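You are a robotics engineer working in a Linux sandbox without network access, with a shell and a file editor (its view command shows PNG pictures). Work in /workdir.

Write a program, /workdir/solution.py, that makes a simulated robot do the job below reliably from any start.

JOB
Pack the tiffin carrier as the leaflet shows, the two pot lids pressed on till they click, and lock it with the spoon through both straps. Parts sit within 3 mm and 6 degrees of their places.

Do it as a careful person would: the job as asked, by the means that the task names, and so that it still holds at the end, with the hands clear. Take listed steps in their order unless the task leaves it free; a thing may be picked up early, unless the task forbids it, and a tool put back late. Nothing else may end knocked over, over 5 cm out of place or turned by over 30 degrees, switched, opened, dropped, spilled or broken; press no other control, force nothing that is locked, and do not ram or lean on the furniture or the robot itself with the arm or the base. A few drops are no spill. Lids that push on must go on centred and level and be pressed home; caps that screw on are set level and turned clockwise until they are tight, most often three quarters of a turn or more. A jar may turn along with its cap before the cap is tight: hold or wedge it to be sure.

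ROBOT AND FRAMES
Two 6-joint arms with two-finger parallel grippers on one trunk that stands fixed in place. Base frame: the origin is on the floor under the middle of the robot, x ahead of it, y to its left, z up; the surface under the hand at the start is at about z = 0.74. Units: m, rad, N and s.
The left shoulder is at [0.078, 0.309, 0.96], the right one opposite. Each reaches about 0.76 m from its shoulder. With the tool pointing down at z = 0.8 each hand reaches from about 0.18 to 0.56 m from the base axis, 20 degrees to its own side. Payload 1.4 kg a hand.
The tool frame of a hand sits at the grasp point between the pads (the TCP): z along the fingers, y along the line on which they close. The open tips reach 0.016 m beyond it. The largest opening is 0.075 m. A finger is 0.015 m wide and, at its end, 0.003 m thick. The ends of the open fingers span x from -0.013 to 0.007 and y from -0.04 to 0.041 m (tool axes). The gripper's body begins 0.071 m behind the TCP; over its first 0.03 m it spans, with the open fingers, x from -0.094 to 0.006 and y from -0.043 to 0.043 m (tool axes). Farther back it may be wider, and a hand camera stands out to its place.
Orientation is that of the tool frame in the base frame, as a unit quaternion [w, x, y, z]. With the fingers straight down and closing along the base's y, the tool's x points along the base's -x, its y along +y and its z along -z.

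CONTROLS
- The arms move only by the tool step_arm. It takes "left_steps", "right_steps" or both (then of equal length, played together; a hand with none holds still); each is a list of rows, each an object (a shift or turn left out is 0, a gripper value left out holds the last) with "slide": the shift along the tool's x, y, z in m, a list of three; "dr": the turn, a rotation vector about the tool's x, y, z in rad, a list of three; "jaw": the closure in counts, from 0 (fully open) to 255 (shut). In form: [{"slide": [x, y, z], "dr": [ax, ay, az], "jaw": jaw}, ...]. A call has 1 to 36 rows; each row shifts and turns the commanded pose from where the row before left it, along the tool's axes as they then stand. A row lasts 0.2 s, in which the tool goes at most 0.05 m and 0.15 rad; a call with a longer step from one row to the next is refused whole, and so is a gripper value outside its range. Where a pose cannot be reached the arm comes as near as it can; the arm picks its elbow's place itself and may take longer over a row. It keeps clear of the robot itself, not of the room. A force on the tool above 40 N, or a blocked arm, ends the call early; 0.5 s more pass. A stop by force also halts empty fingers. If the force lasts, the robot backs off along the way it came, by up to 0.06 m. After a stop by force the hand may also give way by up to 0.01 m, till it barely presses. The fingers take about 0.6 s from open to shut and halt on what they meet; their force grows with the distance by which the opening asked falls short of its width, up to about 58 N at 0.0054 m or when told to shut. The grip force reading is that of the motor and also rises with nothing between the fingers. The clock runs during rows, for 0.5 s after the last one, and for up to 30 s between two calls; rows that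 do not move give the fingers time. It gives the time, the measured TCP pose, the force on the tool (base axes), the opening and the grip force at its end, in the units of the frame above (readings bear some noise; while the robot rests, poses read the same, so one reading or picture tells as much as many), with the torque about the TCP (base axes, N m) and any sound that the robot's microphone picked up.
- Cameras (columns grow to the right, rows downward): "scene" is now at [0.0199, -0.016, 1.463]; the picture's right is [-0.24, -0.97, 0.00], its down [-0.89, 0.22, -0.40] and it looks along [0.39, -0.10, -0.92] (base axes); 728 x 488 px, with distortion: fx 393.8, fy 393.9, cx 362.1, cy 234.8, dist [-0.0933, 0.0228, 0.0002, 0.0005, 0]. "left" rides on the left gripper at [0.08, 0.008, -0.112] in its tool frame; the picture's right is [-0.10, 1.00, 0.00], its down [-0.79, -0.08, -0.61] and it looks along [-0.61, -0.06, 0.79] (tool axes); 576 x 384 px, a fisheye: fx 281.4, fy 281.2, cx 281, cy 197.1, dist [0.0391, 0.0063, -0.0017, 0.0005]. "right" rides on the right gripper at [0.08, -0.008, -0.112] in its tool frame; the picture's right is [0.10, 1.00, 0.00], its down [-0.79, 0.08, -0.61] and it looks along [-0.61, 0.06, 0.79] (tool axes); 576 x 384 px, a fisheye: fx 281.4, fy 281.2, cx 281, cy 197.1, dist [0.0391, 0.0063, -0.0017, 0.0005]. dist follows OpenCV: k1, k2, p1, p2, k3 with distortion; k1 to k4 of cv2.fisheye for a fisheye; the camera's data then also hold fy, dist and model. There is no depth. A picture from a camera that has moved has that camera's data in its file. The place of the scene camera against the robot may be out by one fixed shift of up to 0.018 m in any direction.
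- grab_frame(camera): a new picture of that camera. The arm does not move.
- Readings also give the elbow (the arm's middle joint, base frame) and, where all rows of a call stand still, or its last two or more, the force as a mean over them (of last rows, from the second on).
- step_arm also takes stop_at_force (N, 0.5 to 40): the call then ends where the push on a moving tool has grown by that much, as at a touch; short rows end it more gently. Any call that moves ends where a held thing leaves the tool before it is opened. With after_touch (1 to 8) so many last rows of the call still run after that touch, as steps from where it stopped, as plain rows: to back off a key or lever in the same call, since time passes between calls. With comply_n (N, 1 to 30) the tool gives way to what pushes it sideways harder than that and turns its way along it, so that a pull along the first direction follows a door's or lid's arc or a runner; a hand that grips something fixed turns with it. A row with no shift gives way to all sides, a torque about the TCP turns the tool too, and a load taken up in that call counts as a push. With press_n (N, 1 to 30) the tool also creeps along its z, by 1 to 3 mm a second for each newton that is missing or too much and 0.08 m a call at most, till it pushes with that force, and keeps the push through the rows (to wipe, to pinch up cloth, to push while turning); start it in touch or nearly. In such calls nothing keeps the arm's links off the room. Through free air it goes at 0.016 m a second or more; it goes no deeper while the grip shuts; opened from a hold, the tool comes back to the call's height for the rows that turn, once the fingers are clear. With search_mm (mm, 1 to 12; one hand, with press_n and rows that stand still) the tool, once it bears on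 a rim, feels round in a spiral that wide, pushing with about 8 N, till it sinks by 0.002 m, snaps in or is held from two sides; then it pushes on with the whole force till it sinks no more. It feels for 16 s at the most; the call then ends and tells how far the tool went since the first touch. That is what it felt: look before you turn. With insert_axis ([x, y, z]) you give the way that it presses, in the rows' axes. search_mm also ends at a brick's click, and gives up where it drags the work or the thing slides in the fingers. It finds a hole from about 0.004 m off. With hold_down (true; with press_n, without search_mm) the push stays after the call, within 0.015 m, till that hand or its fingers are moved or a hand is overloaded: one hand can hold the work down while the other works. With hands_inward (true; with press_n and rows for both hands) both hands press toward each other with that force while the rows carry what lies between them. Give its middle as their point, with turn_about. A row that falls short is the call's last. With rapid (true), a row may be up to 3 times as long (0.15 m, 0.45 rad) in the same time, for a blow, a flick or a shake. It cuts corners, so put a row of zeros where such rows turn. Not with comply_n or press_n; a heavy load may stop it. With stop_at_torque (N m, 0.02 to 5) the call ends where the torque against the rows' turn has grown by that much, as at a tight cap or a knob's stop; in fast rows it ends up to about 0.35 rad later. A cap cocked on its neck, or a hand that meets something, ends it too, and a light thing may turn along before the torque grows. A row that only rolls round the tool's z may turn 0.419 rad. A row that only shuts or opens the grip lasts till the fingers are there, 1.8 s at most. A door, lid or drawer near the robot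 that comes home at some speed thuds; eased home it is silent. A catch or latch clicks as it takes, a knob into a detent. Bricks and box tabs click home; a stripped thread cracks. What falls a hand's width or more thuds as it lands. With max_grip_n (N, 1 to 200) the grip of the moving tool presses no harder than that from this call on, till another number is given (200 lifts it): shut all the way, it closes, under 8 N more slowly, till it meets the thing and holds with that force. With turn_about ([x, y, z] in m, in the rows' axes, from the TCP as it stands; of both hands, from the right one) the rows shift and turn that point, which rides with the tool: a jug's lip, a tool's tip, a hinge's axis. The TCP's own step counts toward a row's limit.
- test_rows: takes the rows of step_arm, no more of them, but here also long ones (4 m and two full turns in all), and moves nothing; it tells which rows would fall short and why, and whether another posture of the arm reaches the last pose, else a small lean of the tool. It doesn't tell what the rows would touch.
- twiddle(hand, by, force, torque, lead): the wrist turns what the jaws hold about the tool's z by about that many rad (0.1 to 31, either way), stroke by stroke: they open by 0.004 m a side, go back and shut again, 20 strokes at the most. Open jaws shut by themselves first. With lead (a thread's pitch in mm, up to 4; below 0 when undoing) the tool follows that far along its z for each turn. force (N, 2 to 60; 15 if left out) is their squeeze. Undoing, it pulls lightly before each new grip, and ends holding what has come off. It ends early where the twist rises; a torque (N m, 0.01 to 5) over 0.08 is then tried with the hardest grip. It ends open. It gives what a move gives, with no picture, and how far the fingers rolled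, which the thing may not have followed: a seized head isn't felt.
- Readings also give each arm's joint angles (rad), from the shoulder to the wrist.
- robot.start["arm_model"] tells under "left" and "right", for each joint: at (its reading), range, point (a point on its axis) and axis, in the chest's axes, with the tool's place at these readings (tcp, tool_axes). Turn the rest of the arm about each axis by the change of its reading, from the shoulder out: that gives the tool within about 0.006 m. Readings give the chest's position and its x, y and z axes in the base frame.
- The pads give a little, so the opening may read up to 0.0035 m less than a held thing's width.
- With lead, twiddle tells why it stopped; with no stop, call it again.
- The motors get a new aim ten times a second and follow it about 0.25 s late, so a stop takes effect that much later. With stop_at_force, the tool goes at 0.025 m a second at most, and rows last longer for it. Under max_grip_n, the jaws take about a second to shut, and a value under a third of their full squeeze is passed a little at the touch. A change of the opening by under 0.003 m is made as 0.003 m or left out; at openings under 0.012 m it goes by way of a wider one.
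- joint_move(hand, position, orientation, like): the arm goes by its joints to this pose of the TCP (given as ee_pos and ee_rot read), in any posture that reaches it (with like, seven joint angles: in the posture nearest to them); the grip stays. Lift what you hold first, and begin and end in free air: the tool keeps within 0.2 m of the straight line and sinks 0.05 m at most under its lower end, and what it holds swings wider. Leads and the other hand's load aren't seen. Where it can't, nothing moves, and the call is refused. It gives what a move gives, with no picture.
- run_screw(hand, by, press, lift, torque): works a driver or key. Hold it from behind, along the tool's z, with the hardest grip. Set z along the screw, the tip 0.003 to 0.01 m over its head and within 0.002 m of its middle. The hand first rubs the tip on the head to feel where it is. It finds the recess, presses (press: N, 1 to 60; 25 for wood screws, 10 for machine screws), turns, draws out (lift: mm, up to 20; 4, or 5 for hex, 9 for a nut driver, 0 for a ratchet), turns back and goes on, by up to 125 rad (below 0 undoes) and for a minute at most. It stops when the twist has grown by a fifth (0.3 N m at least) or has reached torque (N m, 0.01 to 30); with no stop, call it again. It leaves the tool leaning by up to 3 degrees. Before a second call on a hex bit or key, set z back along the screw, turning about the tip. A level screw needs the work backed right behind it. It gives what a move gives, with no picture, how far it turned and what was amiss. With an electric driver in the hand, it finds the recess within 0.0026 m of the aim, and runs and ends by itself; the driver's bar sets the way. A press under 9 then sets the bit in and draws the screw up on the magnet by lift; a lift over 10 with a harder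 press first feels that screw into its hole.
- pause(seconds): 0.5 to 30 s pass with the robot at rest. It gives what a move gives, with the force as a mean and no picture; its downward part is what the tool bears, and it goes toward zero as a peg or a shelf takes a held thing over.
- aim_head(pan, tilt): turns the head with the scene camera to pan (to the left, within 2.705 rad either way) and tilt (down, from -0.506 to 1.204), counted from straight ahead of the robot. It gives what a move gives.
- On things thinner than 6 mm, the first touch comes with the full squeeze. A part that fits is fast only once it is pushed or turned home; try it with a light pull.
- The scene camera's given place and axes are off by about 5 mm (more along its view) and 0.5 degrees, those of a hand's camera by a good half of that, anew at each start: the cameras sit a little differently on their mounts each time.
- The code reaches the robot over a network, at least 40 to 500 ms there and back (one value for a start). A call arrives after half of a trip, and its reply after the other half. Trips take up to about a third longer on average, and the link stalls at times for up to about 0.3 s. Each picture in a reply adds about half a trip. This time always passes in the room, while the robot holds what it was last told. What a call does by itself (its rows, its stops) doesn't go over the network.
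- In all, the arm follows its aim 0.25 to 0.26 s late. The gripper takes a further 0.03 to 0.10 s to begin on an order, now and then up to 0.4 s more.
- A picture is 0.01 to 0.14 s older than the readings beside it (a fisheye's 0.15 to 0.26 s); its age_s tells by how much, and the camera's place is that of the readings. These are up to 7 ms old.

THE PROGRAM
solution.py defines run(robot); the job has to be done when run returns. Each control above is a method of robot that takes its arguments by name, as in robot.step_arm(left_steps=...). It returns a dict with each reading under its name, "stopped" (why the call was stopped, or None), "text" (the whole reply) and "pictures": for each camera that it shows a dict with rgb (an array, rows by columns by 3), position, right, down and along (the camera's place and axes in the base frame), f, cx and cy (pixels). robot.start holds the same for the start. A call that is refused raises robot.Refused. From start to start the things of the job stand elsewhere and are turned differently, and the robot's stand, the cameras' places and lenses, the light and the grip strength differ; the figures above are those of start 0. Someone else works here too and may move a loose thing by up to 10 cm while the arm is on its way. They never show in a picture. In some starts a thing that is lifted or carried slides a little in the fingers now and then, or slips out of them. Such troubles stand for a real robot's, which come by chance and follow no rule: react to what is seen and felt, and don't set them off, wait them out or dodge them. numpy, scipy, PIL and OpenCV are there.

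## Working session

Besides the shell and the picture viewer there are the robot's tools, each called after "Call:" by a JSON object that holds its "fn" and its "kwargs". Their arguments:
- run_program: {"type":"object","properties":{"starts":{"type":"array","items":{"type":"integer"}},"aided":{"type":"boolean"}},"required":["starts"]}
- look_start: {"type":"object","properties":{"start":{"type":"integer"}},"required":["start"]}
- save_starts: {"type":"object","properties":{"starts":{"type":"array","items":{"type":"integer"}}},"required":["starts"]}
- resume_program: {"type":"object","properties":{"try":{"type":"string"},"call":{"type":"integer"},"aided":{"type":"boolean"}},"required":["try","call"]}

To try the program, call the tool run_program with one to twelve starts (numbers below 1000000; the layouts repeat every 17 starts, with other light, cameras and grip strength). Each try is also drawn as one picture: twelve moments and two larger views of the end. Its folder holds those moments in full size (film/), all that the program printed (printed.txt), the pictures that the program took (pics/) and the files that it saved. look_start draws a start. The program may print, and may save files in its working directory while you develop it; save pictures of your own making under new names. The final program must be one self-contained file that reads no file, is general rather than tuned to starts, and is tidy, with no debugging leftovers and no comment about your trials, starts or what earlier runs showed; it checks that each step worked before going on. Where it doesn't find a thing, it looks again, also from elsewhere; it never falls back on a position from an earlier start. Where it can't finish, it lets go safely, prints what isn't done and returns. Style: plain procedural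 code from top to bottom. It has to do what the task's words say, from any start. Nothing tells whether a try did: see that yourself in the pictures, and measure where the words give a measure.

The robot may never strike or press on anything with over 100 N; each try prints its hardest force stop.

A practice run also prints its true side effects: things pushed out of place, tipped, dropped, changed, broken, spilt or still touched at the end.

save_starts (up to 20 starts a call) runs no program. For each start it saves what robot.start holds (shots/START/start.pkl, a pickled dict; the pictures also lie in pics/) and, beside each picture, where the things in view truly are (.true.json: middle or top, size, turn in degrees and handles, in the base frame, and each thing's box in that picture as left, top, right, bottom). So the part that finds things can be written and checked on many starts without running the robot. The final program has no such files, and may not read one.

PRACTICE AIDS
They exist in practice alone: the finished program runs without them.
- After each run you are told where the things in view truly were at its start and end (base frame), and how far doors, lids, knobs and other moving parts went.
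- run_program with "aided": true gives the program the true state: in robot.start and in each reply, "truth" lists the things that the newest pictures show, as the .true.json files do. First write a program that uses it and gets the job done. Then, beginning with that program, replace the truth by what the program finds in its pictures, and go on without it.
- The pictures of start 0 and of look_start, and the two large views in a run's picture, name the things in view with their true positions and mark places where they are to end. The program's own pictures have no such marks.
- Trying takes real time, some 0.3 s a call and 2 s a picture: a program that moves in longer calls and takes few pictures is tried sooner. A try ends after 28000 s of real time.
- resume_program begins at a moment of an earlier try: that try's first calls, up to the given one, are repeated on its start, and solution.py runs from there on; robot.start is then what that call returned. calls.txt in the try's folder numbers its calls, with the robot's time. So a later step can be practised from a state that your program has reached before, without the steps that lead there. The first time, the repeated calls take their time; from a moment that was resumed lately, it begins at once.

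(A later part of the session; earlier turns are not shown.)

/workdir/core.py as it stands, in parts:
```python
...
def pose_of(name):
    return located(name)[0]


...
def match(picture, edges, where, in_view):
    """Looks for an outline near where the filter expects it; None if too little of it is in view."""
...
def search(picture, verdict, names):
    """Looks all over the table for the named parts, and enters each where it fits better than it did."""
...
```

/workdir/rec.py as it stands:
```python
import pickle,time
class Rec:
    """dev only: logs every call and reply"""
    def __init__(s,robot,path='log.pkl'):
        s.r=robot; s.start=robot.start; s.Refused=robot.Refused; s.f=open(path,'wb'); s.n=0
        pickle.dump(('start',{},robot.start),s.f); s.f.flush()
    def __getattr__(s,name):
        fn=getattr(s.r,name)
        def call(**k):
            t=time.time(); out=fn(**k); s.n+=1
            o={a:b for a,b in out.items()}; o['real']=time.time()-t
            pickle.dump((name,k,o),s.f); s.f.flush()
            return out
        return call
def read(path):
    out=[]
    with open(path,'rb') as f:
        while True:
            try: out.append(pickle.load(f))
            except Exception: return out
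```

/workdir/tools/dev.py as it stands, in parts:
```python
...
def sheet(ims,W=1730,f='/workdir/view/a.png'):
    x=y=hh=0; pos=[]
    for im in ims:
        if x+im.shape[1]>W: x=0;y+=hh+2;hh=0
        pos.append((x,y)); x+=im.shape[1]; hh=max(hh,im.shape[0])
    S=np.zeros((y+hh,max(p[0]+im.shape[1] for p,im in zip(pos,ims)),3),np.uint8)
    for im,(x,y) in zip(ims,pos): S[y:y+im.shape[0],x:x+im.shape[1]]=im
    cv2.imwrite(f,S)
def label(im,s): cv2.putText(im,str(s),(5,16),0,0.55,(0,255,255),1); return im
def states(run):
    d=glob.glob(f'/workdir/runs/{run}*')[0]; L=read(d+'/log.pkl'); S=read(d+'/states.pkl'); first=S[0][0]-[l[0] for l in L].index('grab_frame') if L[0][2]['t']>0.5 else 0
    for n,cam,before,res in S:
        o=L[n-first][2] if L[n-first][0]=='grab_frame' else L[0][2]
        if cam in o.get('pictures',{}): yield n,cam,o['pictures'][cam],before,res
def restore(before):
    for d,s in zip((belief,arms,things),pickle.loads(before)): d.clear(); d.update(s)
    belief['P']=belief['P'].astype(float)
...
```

Call:
{"fn": "run_program", "kwargs": {"starts": [119,120,125,126,127,128,129,130,132,133,134,135], "aided": false}}

```text
start 119: the program ran to its end; ended at 1442 s after 783 calls; force stops 0; side effects: none; picture: runs/032_start119/film.png
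truly, at the start (base frame, m): tiffin frame middle [0.441, -0.11, 0.854], turned -86.0 degrees; rice tier middle [0.498, 0.046, 0.765], turned -90.0 degrees; inner lid middle [0.256, -0.259, 0.747], turned 100.0 degrees; curry tier middle [0.524, 0.21, 0.765], turned 106.0 degrees; inner lid middle [0.408, -0.381, 0.747], turned -78.0 degrees; chapati tier middle [0.33, 0.077, 0.765], turned -94.0 degrees; inner lid middle [0.494, -0.246, 0.747], turned -87.0 degrees; empty tier middle [0.355, 0.225, 0.765], turned 4.0 degrees; green chutney pot middle [0.399, 0.351, 0.753], turned -78.0 degrees; red pickle pot middle [0.668, 0.288, 0.753], turned -113.0 degrees; top lid middle [0.269, -0.502, 0.75], turned 85.0 degrees; carrying handle middle [0.314, -0.09, 0.764], turned -87.0 degrees; locking spoon middle [0.534, -0.476, 0.756], turned -72.0 degrees; green pot lid middle [0.22, 0.036, 0.745], turned -87.0 degrees; red pot lid middle [0.197, -0.039, 0.745], turned -87.0 degrees; tiffin leaflet middle [0.688, -0.125, 0.873], turned -92.0 degrees
truly, at the end (base frame, m): tiffin frame middle [0.411, -0.139, 0.854], turned -140.0 degrees; rice tier middle [0.412, -0.14, 0.77], turned -140.0 degrees; curry tier middle [0.413, -0.139, 0.815], turned 40.0 degrees; chapati tier middle [0.412, -0.139, 0.86], turned -140.0 degrees; empty tier middle [0.412, -0.138, 0.905], turned -140.0 degrees; top lid middle [0.413, -0.139, 0.935], turned 174.0 degrees; carrying handle middle [0.412, -0.139, 0.97], turned -140.0 degrees; locking spoon middle [0.4, -0.148, 0.95], turned -140.0 degrees; sealing ring middle [0.345, 0.48, 0.745], turned -90.0 degrees; urn lid middle [0.34, 0.67, 0.759], turned -90.0 degrees
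The carrier is packed and locked.

start 120: the program ran to its end; ended at 1799 s after 1001 calls; force stops 0; side effects: none; picture: runs/032_start120/film.png
truly, at the start (base frame, m): tiffin frame middle [0.391, 0.005, 0.854], turned -90.0 degrees; rice tier middle [0.539, 0.062, 0.765], turned -99.0 degrees; inner lid middle [0.288, -0.135, 0.747], turned 91.0 degrees; curry tier middle [0.49, 0.315, 0.765], turned -90.0 degrees; inner lid middle [0.401, -0.31, 0.747], turned -99.0 degrees; chapati tier middle [0.312, 0.178, 0.765], turned 29.0 degrees; inner lid middle [0.533, -0.135, 0.747], turned -89.0 degrees; empty tier middle [0.3, 0.342, 0.765], turned -2.0 degrees; green chutney pot middle [0.465, 0.425, 0.753], turned 34.0 degrees; red pickle pot middle [0.632, 0.327, 0.753], turned -130.0 degrees; top lid middle [0.359, -0.447, 0.75], turned -172.0 degrees; carrying handle middle [0.281, 0.005, 0.764], turned -88.0 degrees; locking spoon middle [0.501, -0.385, 0.756], turned -91.0 degrees; green pot lid middle [0.193, -0.183, 0.745], turned -84.0 degrees; red pot lid middle [0.197, -0.021, 0.745], turned -81.0 degrees
truly, at the end (base frame, m): tiffin frame middle [0.431, -0.168, 0.854], turned -169.0 degrees; rice tier middle [0.43, -0.167, 0.77], turned -170.0 degrees; curry tier middle [0.43, -0.169, 0.815], turned -170.0 degrees; chapati tier middle [0.432, -0.169, 0.86], turned 10.0 degrees; empty tier middle [0.432, -0.168, 0.905], turned 11.0 degrees; top lid middle [0.433, -0.168, 0.935], turned -132.0 degrees; carrying handle middle [0.432, -0.168, 0.97], turned -170.0 degrees; locking spoon middle [0.417, -0.17, 0.95], turned -169.0 degrees; sealing ring middle [0.345, 0.58, 0.745], turned -90.0 degrees
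Mishap: the rice tier is not where it was.
Mishap: the inner lid 1 cannot be lined up.
The carrier is packed and locked.

start 125: the program ran to its end; ended at 1545 s after 979 calls; force stops 0; side effects: none; picture: runs/032_start125/film.png
truly, at the start (base frame, m): tiffin frame middle [0.409, -0.001, 0.854], turned -98.0 degrees; rice tier middle [0.5, 0.15, 0.765], turned -90.0 degrees; inner lid middle [0.266, -0.244, 0.747], turned -171.0 degrees; curry tier middle [0.491, 0.312, 0.765], turned -89.0 degrees; inner lid middle [0.406, -0.283, 0.747], turned -82.0 degrees; chapati tier middle [0.342, 0.149, 0.765], turned -8.0 degrees; inner lid middle [0.465, -0.141, 0.747], turned -89.0 degrees; empty tier middle [0.334, 0.335, 0.765], turned -80.0 degrees; green chutney pot middle [0.616, 0.33, 0.753], turned -112.0 degrees; red pickle pot middle [0.618, 0.426, 0.753], turned 180.0 degrees; top lid middle [0.318, -0.489, 0.75], turned -52.0 degrees; carrying handle middle [0.261, -0.025, 0.764], turned -92.0 degrees; locking spoon middle [0.514, -0.362, 0.756], turned -79.0 degrees; green pot lid middle [0.347, -0.126, 0.745], turned -149.0 degrees; red pot lid middle [0.529, -0.038, 0.745], turned -176.0 degrees; spoon rest middle [0.513, -0.358, 0.748], turned -79.0 degrees
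truly, at the end (base frame, m): tiffin frame middle [0.299, -0.026, 0.854], turned -115.0 degrees; rice tier middle [0.299, -0.026, 0.77], turned 64.0 degrees; curry tier middle [0.3, -0.026, 0.815], turned -116.0 degrees; chapati tier middle [0.299, -0.025, 0.86], turned 63.0 degrees; empty tier middle [0.299, -0.026, 0.905], turned -117.0 degrees; top lid middle [0.299, -0.025, 0.935], turned 29.0 degrees; carrying handle middle [0.299, -0.025, 0.97], turned -116.0 degrees; locking spoon middle [0.293, -0.038, 0.95], turned -115.0 degrees; sealing ring middle [0.345, 0.58, 0.745], turned -90.0 degrees
Mishap: no free way for the left hand.
Mishap: the inner lid 2 is not where it was.
The carrier is packed and locked.

start 126: the program ran to its end; ended at 1423 s after 865 calls; force stops 0; side effects: none; picture: runs/032_start126/film.png
truly, at the start (base frame, m): tiffin frame middle [0.546, -0.228, 0.854], turned -4.0 degrees; rice tier middle [0.534, 0.058, 0.765], turned -88.0 degrees; inner lid middle [0.333, -0.267, 0.747], turned 81.0 degrees; curry tier middle [0.548, 0.211, 0.765], turned -90.0 degrees; inner lid middle [0.466, -0.439, 0.747], turned -94.0 degrees; chapati tier middle [0.31, 0.085, 0.765], turned -108.0 degrees; empty tier middle [0.324, 0.273, 0.765], turned 171.0 degrees; green chutney pot middle [0.447, 0.324, 0.753], turned 178.0 degrees; red pickle pot middle [0.54, 0.376, 0.753], turned 64.0 degrees; top lid middle [0.3, -0.543, 0.75], turned 54.0 degrees; carrying handle middle [0.4, -0.108, 0.764], turned 109.0 degrees; locking spoon middle [0.564, -0.433, 0.756], turned -86.0 degrees; green pot lid middle [0.24, -0.071, 0.745], turned -90.0 degrees; red pot lid middle [0.529, -0.063, 0.745], turned 154.0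 degrees; spoon rest middle [0.563, -0.428, 0.748], turned -86.0 degrees; tiffin leaflet middle [0.732, -0.038, 0.873], turned -88.0 degrees
truly, at the end (base frame, m): tiffin frame middle [0.37, -0.12, 0.854], turned -136.0 degrees; rice tier middle [0.37, -0.121, 0.77], turned -136.0 degrees; curry tier middle [0.371, -0.12, 0.815], turned -136.0 degrees; chapati tier middle [0.371, -0.119, 0.86], turned -136.0 degrees; empty tier middle [0.37, -0.12, 0.905], turned 43.0 degrees; top lid middle [0.371, -0.12, 0.935], turned 135.0 degrees; carrying handle middle [0.372, -0.12, 0.97], turned 43.0 degrees; locking spoon middle [0.36, -0.13, 0.95], turned -136.0 degrees
Mishap: the right hand was stopped: stopped in row 9 (right hand): the held thing left the tool; the commanded pose is now the measured one.
The carrier is packed and locked.

start 127: the program ran to its end; ended at 1542 s after 782 calls; force stops 0; side effects: none; picture: runs/032_start127/film.png
truly, at the start (base frame, m): tiffin frame middle [0.426, -0.1, 0.854], turned 99.0 degrees; rice tier middle [0.5, 0.05, 0.765], turned -90.0 degrees; inner lid middle [0.363, -0.271, 0.747], turned -86.0 degrees; curry tier middle [0.569, 0.199, 0.765], turned 8.0 degrees; inner lid middle [0.353, -0.46, 0.747], turned 107.0 degrees; chapati tier middle [0.281, 0.134, 0.765], turned 175.0 degrees; inner lid middle [0.496, -0.281, 0.747], turned -83.0 degrees; empty tier middle [0.314, 0.303, 0.765], turned -30.0 degrees; green chutney pot middle [0.609, 0.324, 0.753], turned -167.0 degrees; red pickle pot middle [0.411, 0.17, 0.753], turned -101.0 degrees; top lid middle [0.392, -0.621, 0.75], turned -32.0 degrees; carrying handle middle [0.31, -0.113, 0.764], turned -103.0 degrees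; locking spoon middle [0.529, -0.466, 0.756], turned -102.0 degrees; green pot lid middle [0.232, -0.114, 0.745], turned -110.0 degrees; red pot lid middle [0.249, -0.316, 0.745], turned -79.0 degrees; sealing ring middle [0.345, 0.48, 0.745], turned -90.0 degrees
truly, at the end (base frame, m): tiffin frame middle [0.399, -0.144, 0.854], turned 40.0 degrees; rice tier middle [0.4, -0.144, 0.77], turned -140.0 degrees; curry tier middle [0.4, -0.144, 0.815], turned 40.0 degrees; chapati tier middle [0.4, -0.143, 0.86], turned 40.0 degrees; empty tier middle [0.399, -0.143, 0.905], turned -140.0 degrees; top lid middle [0.4, -0.144, 0.935], turned 37.0 degrees; carrying handle middle [0.398, -0.143, 0.97], turned -140.0 degrees; locking spoon middle [0.387, -0.153, 0.95], turned -140.0 degrees; sealing ring middle [0.345, 0.48, 0.745], turned -90.0 degrees; urn lid middle [0.34, 0.67, 0.759], turned -90.0 degrees
The carrier is packed and locked.

start 128: the program ran to its end; ended at 1470 s after 816 calls; force stops 0; side effects: none; picture: runs/032_start128/film.png
truly, at the start (base frame, m): tiffin frame middle [0.419, -0.148, 0.854], turned -90.0 degrees; rice tier middle [0.491, 0.003, 0.765], turned -89.0 degrees; inner lid middle [0.294, -0.295, 0.747], turned 101.0 degrees; curry tier middle [0.481, 0.19, 0.765], turned -105.0 degrees; inner lid middle [0.279, -0.45, 0.747], turned -106.0 degrees; chapati tier middle [0.346, 0.023, 0.765], turned -89.0 degrees; inner lid middle [0.49, -0.317, 0.747], turned -121.0 degrees; empty tier middle [0.337, 0.21, 0.765], turned -89.0 degrees; green chutney pot middle [0.224, 0.107, 0.753], turned 20.0 degrees; red pickle pot middle [0.649, 0.165, 0.753], turned 96.0 degrees; top lid middle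 [0.391, -0.619, 0.75], turned 52.0 degrees; carrying handle middle [0.298, -0.141, 0.764], turned -84.0 degrees; locking spoon middle [0.535, -0.496, 0.756], turned -73.0 degrees; green pot lid middle [0.244, -0.012, 0.745], turned -103.0 degrees; red pot lid middle [0.197, -0.145, 0.745], turned -68.0 degrees; spoon rest middle [0.534, -0.492, 0.748], turned -73.0 degrees
truly, at the end (base frame, m): tiffin frame middle [0.399, -0.131, 0.854], turned -137.0 degrees; rice tier middle [0.4, -0.132, 0.77], turned -137.0 degrees; curry tier middle [0.4, -0.13, 0.815], turned -137.0 degrees; chapati tier middle [0.4, -0.131, 0.86], turned -137.0 degrees; empty tier middle [0.399, -0.131, 0.905], turned -138.0 degrees; top lid middle [0.399, -0.132, 0.935], turned 114.0 degrees; carrying handle middle [0.4, -0.131, 0.97], turned -138.0 degrees; locking spoon middle [0.389, -0.142, 0.95], turned -137.0 degrees; urn lid middle [0.34, 0.62, 0.759], turned -90.0 degrees; sealing ring middle [0.345, 0.43, 0.745], turned -90.0 degrees
Mishap: no free way for the left hand.
Mishap: no free way for the left hand.
Mishap: no free way for the left hand.
Mishap: no free way for the left hand.
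Mishap: no free way for the left hand.
Mishap: no free way for the left hand.
Mishap: no free way for the left hand.
The carrier is packed and locked.

start 129: the program ran to its end; ended at 1462 s after 805 calls; force stops 0; side effects: none; picture: runs/032_start129/film.png
truly, at the start (base frame, m): tiffin frame middle [0.408, 0.002, 0.854], turned -94.0 degrees; rice tier middle [0.494, 0.154, 0.765], turned -91.0 degrees; inner lid middle [0.254, -0.245, 0.747], turned 86.0 degrees; curry tier middle [0.49, 0.315, 0.765], turned -90.0 degrees; inner lid middle [0.423, -0.319, 0.747], turned -91.0 degrees; chapati tier middle [0.259, 0.093, 0.765], turned -83.0 degrees; inner lid middle [0.405, -0.171, 0.747], turned 75.0 degrees; empty tier middle [0.288, 0.369, 0.765], turned 15.0 degrees; green chutney pot middle [0.61, 0.276, 0.753], turned -138.0 degrees; red pickle pot middle [0.424, 0.427, 0.753], turned 82.0 degrees; top lid middle [0.276, -0.432, 0.75], turned -21.0 degrees; carrying handle middle [0.297, -0.066, 0.764], turned -87.0 degrees; locking spoon middle [0.516, -0.32, 0.756], turned -92.0 degrees; green pot lid middle [0.536, -0.02, 0.745], turned 51.0 degrees; red pot lid middle [0.212, -0.023, 0.745], turned -85.0 degrees; spoon rest middle [0.516, -0.315, 0.748], turned -92.0 degrees
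truly, at the end (base frame, m): tiffin frame middle [0.34, -0.052, 0.854], turned -126.0 degrees; rice tier middle [0.34, -0.052, 0.77], turned -126.0 degrees; curry tier middle [0.34, -0.051, 0.815], turned -127.0 degrees; chapati tier middle [0.34, -0.051, 0.86], turned -127.0 degrees; empty tier middle [0.339, -0.052, 0.905], turned -127.0 degrees; top lid middle [0.34, -0.051, 0.935], turned 66.0 degrees; carrying handle middle [0.339, -0.052, 0.97], turned -125.0 degrees; locking spoon middle [0.331, -0.063, 0.95], turned -126.0 degrees; sealing ring middle [0.345, 0.58, 0.745], turned -90.0 degrees
The carrier is packed and locked.

start 130: the program ran to its end; ended at 1493 s after 888 calls; force stops 0; side effects: none; picture: runs/032_start130/film.png
truly, at the start (base frame, m): tiffin frame middle [0.423, -0.101, 0.854], turned 176.0 degrees; rice tier middle [0.505, 0.064, 0.765], turned -91.0 degrees; inner lid middle [0.344, -0.262, 0.747], turned -98.0 degrees; curry tier middle [0.459, 0.229, 0.765], turned -95.0 degrees; inner lid middle [0.428, -0.415, 0.747], turned -61.0 degrees; chapati tier middle [0.306, 0.07, 0.765], turned -108.0 degrees; inner lid middle [0.528, -0.25, 0.747], turned -100.0 degrees; empty tier middle [0.286, 0.27, 0.765], turned 59.0 degrees; green chutney pot middle [0.601, 0.186, 0.753], turned 55.0 degrees; red pickle pot middle [0.506, 0.391, 0.753], turned 64.0 degrees; top lid middle [0.418, -0.6, 0.75], turned 43.0 degrees; carrying handle middle [0.322, -0.107, 0.764], turned -89.0 degrees; locking spoon middle [0.558, -0.462, 0.756], turned -91.0 degrees; green pot lid middle [0.22, -0.071, 0.745], turned -92.0 degrees; red pot lid middle [0.218, -0.15, 0.745], turned -84.0 degrees; spoon rest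 middle [0.558, -0.458, 0.748], turned -91.0 degrees
truly, at the end (base frame, m): tiffin frame middle [0.423, -0.153, 0.854], turned 38.0 degrees; rice tier middle [0.424, -0.153, 0.77], turned -143.0 degrees; curry tier middle [0.425, -0.152, 0.815], turned -143.0 degrees; chapati tier middle [0.425, -0.152, 0.86], turned -142.0 degrees; empty tier middle [0.425, -0.153, 0.905], turned 38.0 degrees; top lid middle [0.425, -0.152, 0.935], turned 101.0 degrees; carrying handle middle [0.424, -0.152, 0.97], turned -143.0 degrees; locking spoon middle [0.411, -0.163, 0.95], turned -142.0 degrees; sealing ring middle [0.345, 0.48, 0.745], turned -90.0 degrees; urn lid middle [0.34, 0.67, 0.759], turned -90.0 degrees
Mishap: the green lid cannot be lined up.
The carrier is packed and locked.

start 132: the program ran to its end; ended at 1487 s after 858 calls; force stops 0; side effects: none; picture: runs/032_start132/film.png
truly, at the start (base frame, m): tiffin frame middle [0.455, -0.102, 0.854], turned -94.0 degrees; rice tier middle [0.538, 0.094, 0.765], turned -109.0 degrees; inner lid middle [0.383, -0.251, 0.747], turned 103.0 degrees; curry tier middle [0.72, 0.169, 0.765], turned -126.0 degrees; inner lid middle [0.475, -0.391, 0.747], turned -80.0 degrees; chapati tier middle [0.39, 0.075, 0.765], turned -90.0 degrees; inner lid middle [0.518, -0.256, 0.747], turned -84.0 degrees; empty tier middle [0.303, 0.238, 0.765], turned -99.0 degrees; green chutney pot middle [0.427, 0.311, 0.753], turned -101.0 degrees; red pickle pot middle [0.637, 0.324, 0.753], turned 158.0 degrees; top lid middle [0.371, -0.55, 0.75], turned 109.0 degrees; carrying handle middle [0.337, -0.093, 0.764], turned -94.0 degrees; locking spoon middle [0.597, -0.457, 0.756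], turned -94.0 degrees; green pot lid middle [0.283, 0.051, 0.745], turned -82.0 degrees; red pot lid middle [0.268, -0.213, 0.745], turned -59.0 degrees; sealing ring middle [0.395, 0.48, 0.745], turned -90.0 degrees
truly, at the end (base frame, m): tiffin frame middle [0.379, -0.114, 0.854], turned -134.0 degrees; rice tier middle [0.378, -0.114, 0.77], turned 47.0 degrees; curry tier middle [0.379, -0.114, 0.815], turned 47.0 degrees; chapati tier middle [0.38, -0.113, 0.86], turned -133.0 degrees; empty tier middle [0.379, -0.113, 0.905], turned -133.0 degrees; top lid middle [0.379, -0.113, 0.935], turned -176.0 degrees; carrying handle middle [0.379, -0.113, 0.97], turned -134.0 degrees; locking spoon middle [0.37, -0.124, 0.95], turned -134.0 degrees
Mishap: the left hand does not get to the curry tier.
Mishap: no free way for the right hand.
The carrier is packed and locked.

start 133: the program ran to its end; ended at 1667 s after 902 calls; force stops 0; side effects: none; picture: runs/032_start133/film.png
truly, at the start (base frame, m): tiffin frame middle [0.397, -0.02, 0.854], turned -92.0 degrees; rice tier middle [0.507, 0.173, 0.765], turned -62.0 degrees; inner lid middle [0.405, -0.163, 0.747], turned -90.0 degrees; curry tier middle [0.467, 0.351, 0.765], turned -92.0 degrees; inner lid middle [0.381, -0.301, 0.747], turned -103.0 degrees; chapati tier middle [0.323, 0.171, 0.765], turned -110.0 degrees; inner lid middle [0.546, 0.015, 0.747], turned -172.0 degrees; empty tier middle [0.263, 0.346, 0.765], turned 1.0 degrees; green chutney pot middle [0.626, 0.332, 0.753], turned -123.0 degrees; red pickle pot middle [0.651, 0.516, 0.753], turned 61.0 degrees; top lid middle [0.412, -0.441, 0.75], turned 1.0 degrees; carrying handle middle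 [0.295, 0.0, 0.764], turned -90.0 degrees; locking spoon middle [0.556, -0.321, 0.756], turned -83.0 degrees; green pot lid middle [0.237, 0.014, 0.745], turned -95.0 degrees; red pot lid middle [0.19, -0.063, 0.745], turned 2.0 degrees; spoon rest middle [0.556, -0.316, 0.748], turned -83.0 degrees
truly, at the end (base frame, m): tiffin frame middle [0.377, -0.095, 0.854], turned -131.0 degrees; rice tier middle [0.377, -0.095, 0.77], turned -131.0 degrees; curry tier middle [0.377, -0.094, 0.815], turned 49.0 degrees; chapati tier middle [0.377, -0.094, 0.86], turned -131.0 degrees; empty tier middle [0.377, -0.095, 0.905], turned -132.0 degrees; top lid middle [0.378, -0.095, 0.935], turned 57.0 degrees; carrying handle middle [0.376, -0.096, 0.97], turned -131.0 degrees; locking spoon middle [0.367, -0.106, 0.95], turned -131.0 degrees; sealing ring middle [0.345, 0.58, 0.745], turned -90.0 degrees
Mishap: the inner lid 2 is not where it was.
The carrier is packed and locked.

start 134: the program ran to its end; ended at 1298 s after 772 calls; force stops 0; side effects: none; picture: runs/032_start134/film.png
truly, at the start (base frame, m): tiffin frame middle [0.41, -0.107, 0.854], turned -89.0 degrees; rice tier middle [0.499, 0.051, 0.765], turned -82.0 degrees; inner lid middle [0.342, -0.262, 0.747], turned -84.0 degrees; curry tier middle [0.547, 0.224, 0.765], turned 147.0 degrees; inner lid middle [0.448, -0.412, 0.747], turned -99.0 degrees; chapati tier middle [0.326, 0.088, 0.765], turned -88.0 degrees; inner lid middle [0.525, -0.255, 0.747], turned -75.0 degrees; empty tier middle [0.298, 0.243, 0.765], turned -86.0 degrees; green chutney pot middle [0.405, 0.313, 0.753], turned -127.0 degrees; red pickle pot middle [0.478, 0.368, 0.753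], turned 135.0 degrees; top lid middle [0.466, -0.549, 0.75], turned -97.0 degrees; carrying handle middle [0.268, -0.071, 0.764], turned -94.0 degrees; locking spoon middle [0.623, -0.44, 0.756], turned -126.0 degrees; green pot lid middle [0.241, -0.38, 0.745], turned 113.0 degrees; red pot lid middle [0.211, -0.206, 0.745], turned 174.0 degrees
truly, at the end (base frame, m): tiffin frame middle [0.379, -0.124, 0.854], turned -135.0 degrees; rice tier middle [0.38, -0.124, 0.77], turned -136.0 degrees; curry tier middle [0.381, -0.124, 0.815], turned 44.0 degrees; chapati tier middle [0.381, -0.123, 0.86], turned -136.0 degrees; empty tier middle [0.38, -0.124, 0.905], turned -135.0 degrees; top lid middle [0.38, -0.124, 0.935], turned -43.0 degrees; carrying handle middle [0.379, -0.123, 0.97], turned -135.0 degrees; locking spoon middle [0.369, -0.134, 0.95], turned -135.0 degrees; sealing ring middle [0.345, 0.48, 0.745], turned -90.0 degrees; urn lid middle [0.34, 0.67, 0.759], turned -90.0 degrees
Mishap: the inner lid 2 is not where it was.
The carrier is packed and locked.

start 135: the program ran to its end; ended at 2385 s after 978 calls; force stops 0; side effects: none; picture: runs/032_start135/film.png
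truly, at the start (base frame, m): tiffin frame middle [0.466, -0.149, 0.854], turned -91.0 degrees; rice tier middle [0.515, 0.012, 0.765], turned -88.0 degrees; inner lid middle [0.334, -0.307, 0.747], turned -106.0 degrees; curry tier middle [0.549, 0.163, 0.765], turned 90.0 degrees; inner lid middle [0.412, -0.454, 0.747], turned -88.0 degrees; chapati tier middle [0.308, 0.023, 0.765], turned 155.0 degrees; inner lid middle [0.53, -0.289, 0.747], turned -97.0 degrees; empty tier middle [0.317, 0.216, 0.765], turned -95.0 degrees; green chutney pot middle [0.658, 0.303, 0.753], turned -91.0 degrees; red pickle pot middle [0.597, 0.316, 0.753], turned 176.0 degrees; top lid middle [0.397, -0.667, 0.75], turned 119.0 degrees; carrying handle middle [0.335, -0.146, 0.764], turned -100.0 degrees; locking spoon middle [0.569, -0.463, 0.756], turned -98.0 degrees; green pot lid middle [0.262, -0.111, 0.745], turned -69.0 degrees; red pot lid middle [0.594, -0.153, 0.745], turned -177.0 degrees; spoon rest middle [0.569, -0.459, 0.748], turned -98.0 degrees
truly, at the end (base frame, m): tiffin frame middle [0.43, -0.172, 0.854], turned -125.0 degrees; rice tier middle [0.228, -0.035, 0.791], turned -80.0 degrees; inner lid middle [0.334, -0.307, 0.747], turned -106.0 degrees; curry tier middle [0.549, 0.163, 0.765], turned 90.0 degrees; inner lid middle [0.412, -0.454, 0.747], turned -88.0 degrees; chapati tier middle [0.308, 0.023, 0.765], turned 154.0 degrees; inner lid middle [0.53, -0.289, 0.747], turned -97.0 degrees; empty tier middle [0.317, 0.216, 0.765], turned -95.0 degrees; green chutney pot middle [0.658, 0.303, 0.753], turned -91.0 degrees; red pickle pot middle [0.597, 0.316, 0.753], turned 176.0 degrees; top lid middle [0.397, -0.667, 0.75], turned 119.0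 degrees; carrying handle middle [0.335, -0.146, 0.764], turned -100.0 degrees; locking spoon middle [0.569, -0.463, 0.756], turned -98.0 degrees; green pot lid middle [0.278, -0.197, 0.745], turned -50.0 degrees; red pot lid middle [0.594, -0.153, 0.745], turned -177.0 degrees
Mishap: the right hand was stopped: stopped in row 10 (right hand): the held thing left the tool; the commanded pose is now the measured one.
Mishap: the rice tier is not where it was.
Mishap: not found: rice tier.
Mishap: not found: rice tier.
Mishap: not found: rice tier.
Mishap: not found: rice tier.
Mishap: not found: rice tier.
Mishap: the right hand was stopped: out of reach.
Mishap: not found: rice tier.
Mishap: not found: rice tier.
Mishap: not found: rice tier.
Mishap: not found: rice tier.
Mishap: not found: rice tier.
Mishap: not found: rice tier.
Mishap: not found: rice tier.
Mishap: not found: rice tier.
Mishap: not found: rice tier.
Mishap: not found: rice tier.
Mishap: not found: rice tier.
Mishap: not found: rice tier.
Mishap: not found: rice tier.
Mishap: not found: rice tier.
Mishap: not found: rice tier.
Mishap: not found: rice tier.
Mishap: the right hand was stopped: out of reach.
Stopped (too much has gone wrong). Not in place: rice tier, inner lid 1, curry tier, inner lid 2, chapati tier, inner lid 3, empty tier, red pot, green pot, red lid, green lid, top lid, handle, spoon.
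```

View /workdir/runs/032_start135/film.png

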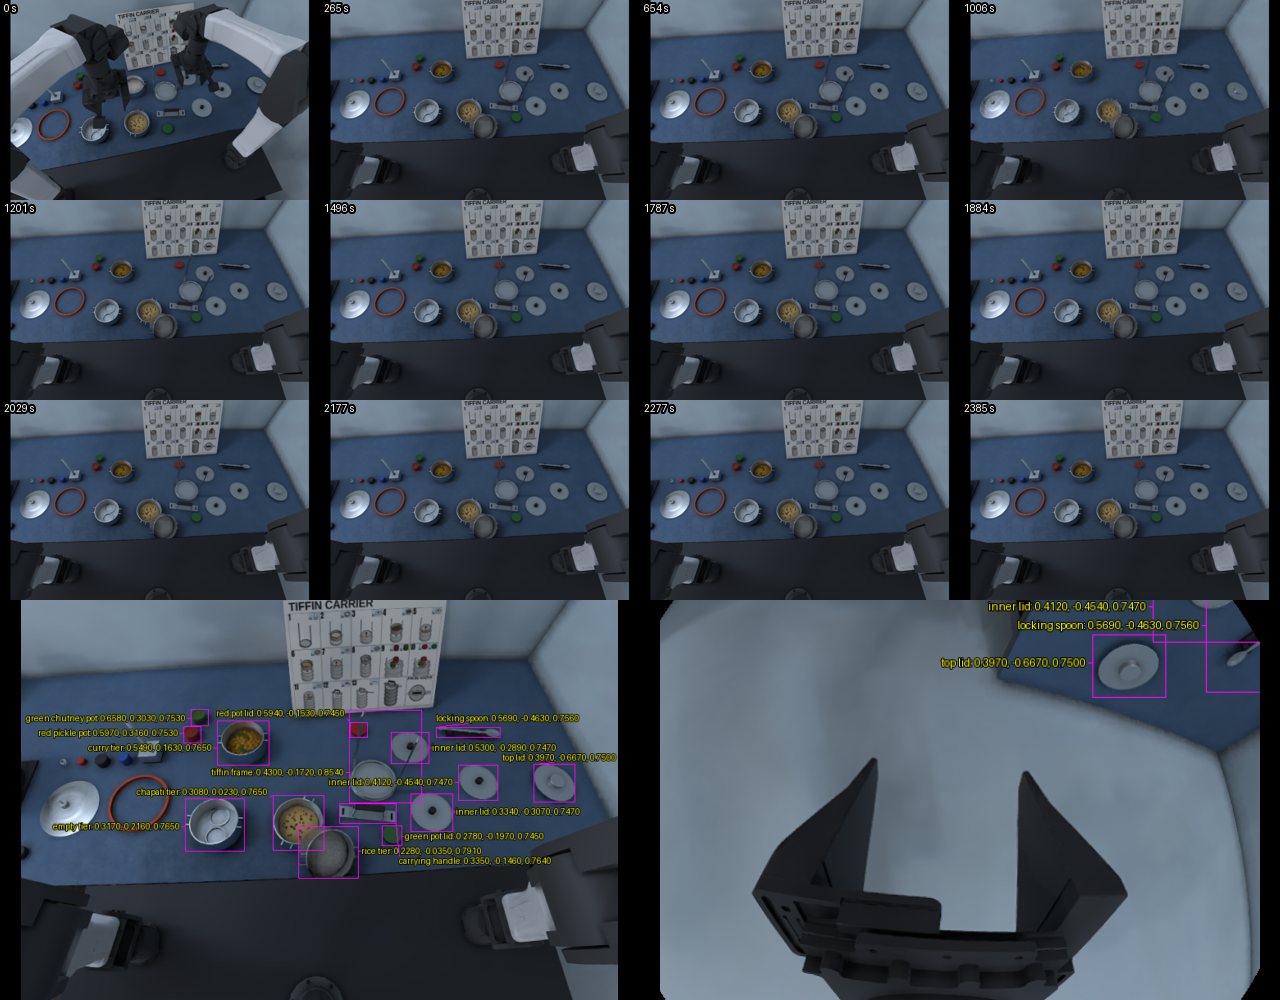

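```bash
cd /workdir; cp solution.py tools/final_v1.py; ls runs/032_start135 runs/032_start135/film | head -40; ls runs/032_start135/pics | wc -l; grep -n "" runs/032_start135/calls.txt | sed -n 60,150p | cut -c1-150
```

```text
runs/032_start135:
calls.txt
film
film.png
pics
printed.txt
solution.py

runs/032_start135/film:
00_0s.png
01_265s.png
02_654s.png
03_1006s.png
04_1201s.png
05_1496s.png
06_1787s.png
07_1884s.png
08_2029s.png
09_2177s.png
10_2277s.png
11_2385s.png
910
60:60 174.0 s step_arm
61:61 174.0 s grab_frame
62:62 175.5 s step_arm
63:63 175.6 s grab_frame
64:64 177.6 s step_arm
65:65 180.4 s step_arm
66:66 180.5 s grab_frame
67:67 184.0 s step_arm
68:68 184.1 s grab_frame
69:69 187.4 s step_arm
70:70 187.4 s grab_frame
71:71 189.5 s step_arm
72:72 190.8 s step_arm
73:73 192.8 s step_arm
74:74 192.9 s grab_frame
75:75 195.2 s step_arm
76:76 195.3 s grab_frame
77:77 195.5 s grab_frame
78:78 203.3 s step_arm
79:79 204.1 s joint_move
80:80 212.4 s step_arm
81:81 213.6 s step_arm
82:82 213.7 s grab_frame
83:83 216.0 s step_arm
84:84 216.1 s grab_frame
85:85 218.4 s step_arm
86:86 218.6 s grab_frame
87:87 220.1 s step_arm
88:88 220.1 s grab_frame
89:89 222.1 s step_arm
90:90 224.9 s step_arm
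91:91 225.0 s grab_frame
92:92 228.4 s step_arm
93:93 229.2 s joint_move
94:94 230.0 s joint_move
95:95 231.4 s step_arm
96:96 235.6 s step_arm
97:97 242.7 s step_arm
98:98 242.8 s grab_frame
99:99 244.4 s joint_move
100:100 252.4 s step_arm
101:101 253.8 s step_arm
102:102 253.9 s grab_frame
103:103 254.1 s grab_frame
104:104 257.0 s step_arm
105:105 264.6 s step_arm
106:106 264.7 s grab_frame
107:107 265.2 s grab_frame
108:108 269.9 s step_arm
109:109 269.9 s grab_frame
110:110 273.0 s step_arm
111:111 273.1 s grab_frame
112:112 277.6 s step_arm
113:113 277.7 s grab_frame
114:114 281.8 s step_arm
115:115 281.8 s grab_frame
116:116 289.1 s step_arm
117:117 293.2 s step_arm
118:118 293.2 s grab_frame
119:119 296.3 s step_arm
120:120 296.5 s grab_frame
121:121 300.7 s step_arm
122:122 300.8 s grab_frame
123:123 304.5 s step_arm
124:124 304.6 s grab_frame
125:125 311.7 s step_arm
126:126 311.8 s grab_frame
127:127 317.1 s step_arm
128:128 317.3 s grab_frame
129:129 320.6 s step_arm
130:130 320.7 s grab_frame
131:131 325.2 s step_arm
132:132 325.4 s grab_frame
133:133 330.1 s step_arm
134:134 330.1 s grab_frame
135:135 337.6 s step_arm
136:136 342.3 s step_arm
137:137 342.3 s grab_frame
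138:138 345.3 s step_arm
139:139 345.4 s grab_frame
140:140 350.2 s step_arm
141:141 350.3 s grab_frame
142:142 354.0 s step_arm
143:143 354.1 s grab_frame
144:144 355.7 s step_arm
145:145 362.8 s step_arm
146:146 362.9 s grab_frame
147:147 363.3 s grab_frame
148:148 367.9 s step_arm
149:149 368.0 s grab_frame
150:150 371.0 s step_arm
```

```bash
cd /workdir; ls runs/032_start135/pics | grep png | sed -n 28,50p | tr '\n' ' '; python - <<'E'
import cv2,glob,numpy as np,sys
sys.path.insert(0,'/workdir/tools')
from dev import sheet,label
fs=sorted(glob.glob('/workdir/runs/032_start135/pics/*.png')); ims=[]
for f in fs[36:48]:
    im=cv2.imread(f); im=(255*(im/255.)**0.7).astype(np.uint8)
    im=cv2.resize(im,(576,384)) if 'scene' in f else im[::-1,::-1].copy()
    ims.append(label(im,f.split('/')[-1]))
sheet(ims)
E
```

```text
079_left.png 081_left.png 084_left.png 087_left.png 089_left.png 093_left.png 096_left.png 097_scene.png 1000_right.png 1002_right.png 1005_left.png 1007_left.png 1009_left.png 1011_left.png 1014_scene.png 1015_scene.png 103_right.png 105_right.png 107_right.png 109_right.png 113_right.png 121_scene.png 125_right.png 
```

View /workdir/view/a.png

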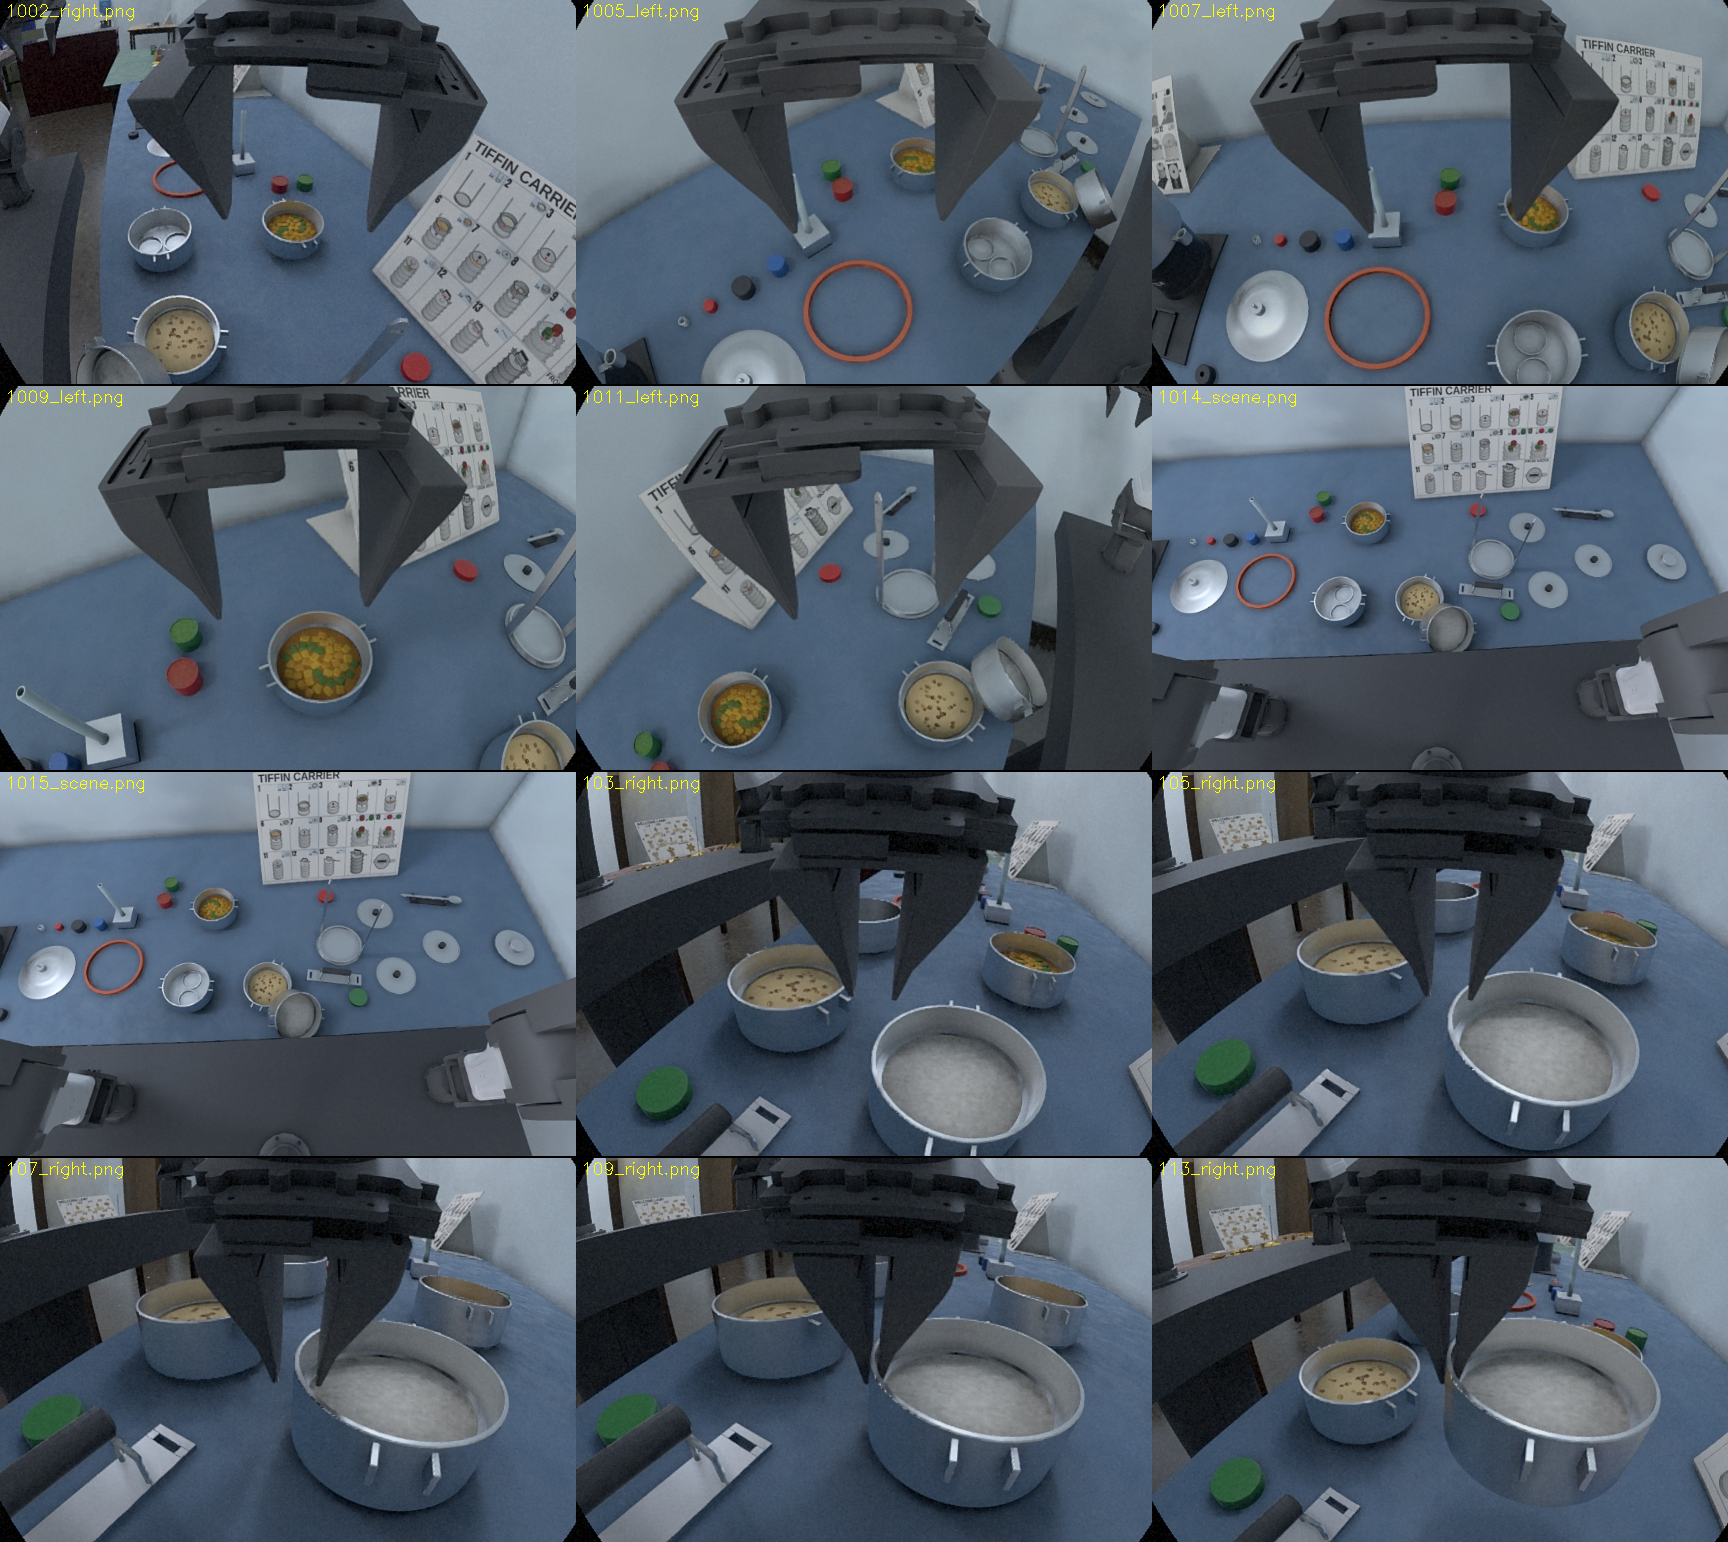

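```bash
cd /workdir/tools; export OMP_NUM_THREADS=1; cat > s47.py <<'E'
from dev import *
import re
for d in sorted(glob.glob('/workdir/runs/02[5-9]_*')):
    try: T=open(d+'/trace.txt').read().split('\n')
    except FileNotFoundError: continue
    ev=[i for i,l in enumerate(T) if l.startswith('Mishap') and ('left the tool' in l or 'slipped out' in l)]
    if not ev: continue
    L=read(d+'/log.pkl'); S=read(d+'/states.pkl'); calls=np.array([s[0] for s in S])
    if L[0][2]['t']>0.5: continue
    for i in ev:
        leg=[l for l in T[:i] if l.startswith('=====')][-1]; name=re.match(r'===== (.*) (left|right) ',leg); name,hand=name.groups()
        n=int([re.search(r'[mp]\[(\d+)\]',l) for l in T[:i] if re.search(r'[mp]\[(\d+)\]',l)][-1].group(1))
        k=next((j for j in range(n,min(n+3,len(L))) if L[j][2].get('stopped')),n); o=L[k][2]
        g=max(j for j in range(k) if 'max_grip_n' in L[j][1]); p0=np.array(L[g][2][hand+'_ee_pos']); p=np.array(o.get(hand+'_ee_pos',p0))
        nx=[j for j in range(i,len(T)) if T[j].startswith('===== '+name)]
        land=''
        if nx:
            m=int(re.search(r'\[(\d+)\]',' '.join(T[nx[0]:nx[0]+5])[len(T[nx[0]]):]).group(1)); restore(S[min(np.searchsorted(calls,m),len(S)-1)][2]); land=(pose_of(name)[:2,3]*1e3).round()
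        print(d.split('/')[-1],name,hand,'calls after grip',k-g,'dt %.1f'%(o['t']-L[g][2]['t']),'grip at',(p0*1e3).round(),'moved',((p-p0)*1e3).round(),'found',land)
E
python s47.py
```

```text
027_start70 top lid right calls after grip 3 dt 3.8 grip at [ 397. -552.  767.] moved [-4.  3. 57.] found [ 401. -549.]
027_start72 rice tier left calls after grip 3 dt 5.0 grip at [452. 122. 790.] moved [12. -5. 79.] found [482. 115.]
027_start80 inner lid 1 right calls after grip 3 dt 3.8 grip at [ 248. -331.  761.] moved [-3.  2. 36.] found [ 248. -328.]
027_start80 empty tier right calls after grip 3 dt 3.0 grip at [254. 193. 802.] moved [ 1.  1. 32.] found [318. 186.]
027_start83 empty tier left calls after grip 3 dt 3.2 grip at [352. 252. 788.] moved [-1. -1. 29.] found [304. 235.]
027_start83 empty tier left calls after grip 3 dt 4.0 grip at [355. 251. 789.] moved [-1.  0. 56.] found [310. 233.]
027_start83 green pot left calls after grip 5 dt 7.7 grip at [402. 312. 766.] moved [ -38. -154.   76.] found [387. 172.]
027_start84 inner lid 1 right calls after grip 3 dt 3.1 grip at [ 334. -308.  764.] moved [-2.  1. 31.] found [ 333. -313.]
028_start101 spoon right calls after grip 159 dt 148.0 grip at [ 559. -535.  759.] moved [-222.  281.  216.] found [ 401. -225.]
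028_start86 curry tier right calls after grip 5 dt 7.1 grip at [392.  50. 796.] moved [ -6.  -7. 127.] found [397.  46.]
028_start92 inner lid 1 right calls after grip 3 dt 4.0 grip at [ 332. -266.  762.] moved [-2.  0. 51.] found [ 335. -265.]
028_start99 curry tier right calls after grip 5 dt 7.3 grip at [350.  34. 791.] moved [-28.  15. 146.] found 
029_start103 inner lid 1 right calls after grip 3 dt 4.4 grip at [ 286. -132.  761.] moved [-0.  1. 51.] found [ 292. -146.]
029_start104 chapati tier right calls after grip 3 dt 4.3 grip at [275. 108. 792.] moved [10. 14. 81.] found [332. 175.]
029_start104 chapati tier right calls after grip 3 dt 4.3 grip at [247. 137. 792.] moved [ 7. 12. 61.] found [308. 161.]
029_start106 inner lid 1 right calls after grip 3 dt 5.3 grip at [ 520. -240.  763.] moved [ 1.  0. 56.] found [ 526. -217.]
029_start107 rice tier right calls after grip 3 dt 4.2 grip at [ 520. -106.  791.] moved [ 9.  3. 79.] found [519. -80.]
029_start108 rice tier left calls after grip 3 dt 4.1 grip at [449. 164. 790.] moved [12. -4. 43.] found [499. 121.]
029_start108 rice tier left calls after grip 3 dt 4.1 grip at [458. 177. 790.] moved [13. -3. 44.] found [502. 120.]
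029_start108 chapati tier right calls after grip 3 dt 4.1 grip at [229. 141. 797.] moved [ 8. 13. 53.] found [294. 114.]
029_start109 top lid right calls after grip 5 dt 8.3 grip at [ 298. -540.  767.] moved [ 83.  68. 127.] found [ 385. -493.]
029_start116 inner lid 3 right calls after grip 3 dt 3.7 grip at [390.  17. 762.] moved [ 1.  1. 53.] found [390.  19.]
```

```bash
cd /workdir; for f in runs/02[6-9]_*/trace.txt; do grep -h "=====\|no free way\|checkpoint errand" $f | grep -B2 "no free way" | grep -v "^--" | cut -c1-110 | sed "s|^|$(echo $f | cut -d/ -f2) |"; done; cat runs/032_start128/calls.txt | awk '{if ($2-p>14) print; p=$2}' | head -30
```

```text
027_start79  == checkpoint errand at call 27
027_start79 ===== frame right 1.6 lean 24 [ 60.5  -3.7 193.2] table [ 420.9 -139.3]
027_start79 Mishap: no free way for the right hand.
027_start79 Mishap: no free way for the right hand.
027_start79 Mishap: no free way for the right hand.
027_start79 Mishap: no free way for the right hand.
027_start79 Mishap: no free way for the right hand.
027_start79 Mishap: no free way for the right hand.
027_start79 Mishap: no free way for the right hand.
027_start79 Mishap: no free way for the right hand.
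027_start79 Mishap: no free way for the right hand.
027_start79 Mishap: no free way for the right hand.
027_start79 Mishap: no free way for the right hand.
027_start79 Mishap: no free way for the right hand.
027_start79 Mishap: no free way for the right hand.
027_start82  == checkpoint errand at call 314
027_start82 ===== inner lid 3 left 1.9 lean 24 [ 3.7  0.  20.2] table [390.  60.]
027_start82 Mishap: no free way for the left hand.
027_start82  == checkpoint errand at call 590
027_start82 ===== red lid right 2.3 lean 8 [ 1.3  0.  18.9] red pot [ 390.7 -146.5]
027_start82 Mishap: no free way for the right hand.
028_start85  == checkpoint errand at call 51
028_start85 ===== rice tier right 1.6 lean 24 [-15.1  53.2  50.2] frame [ 409.1 -129. ]
028_start85 Mishap: no free way for the right hand.
028_start94  == checkpoint errand at call 643
028_start94 ===== spoon right 2.1 lean 32 [67.2  0.   6.6] table [290.  80.]
028_start94 Mishap: no free way for the right hand.
029_start118  == checkpoint errand at call 658
029_start118 ===== spoon right 8.6 lean 25 [68.3 -1.1  7.1] table [290. -40.]
029_start118 Mishap: no free way for the right hand.
390 713.5 s step_arm
475 889.9 s step_arm
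478 923.6 s joint_move
480 956.8 s joint_move
482 989.1 s joint_move
484 1021.5 s joint_move
652 1313.8 s step_arm
```

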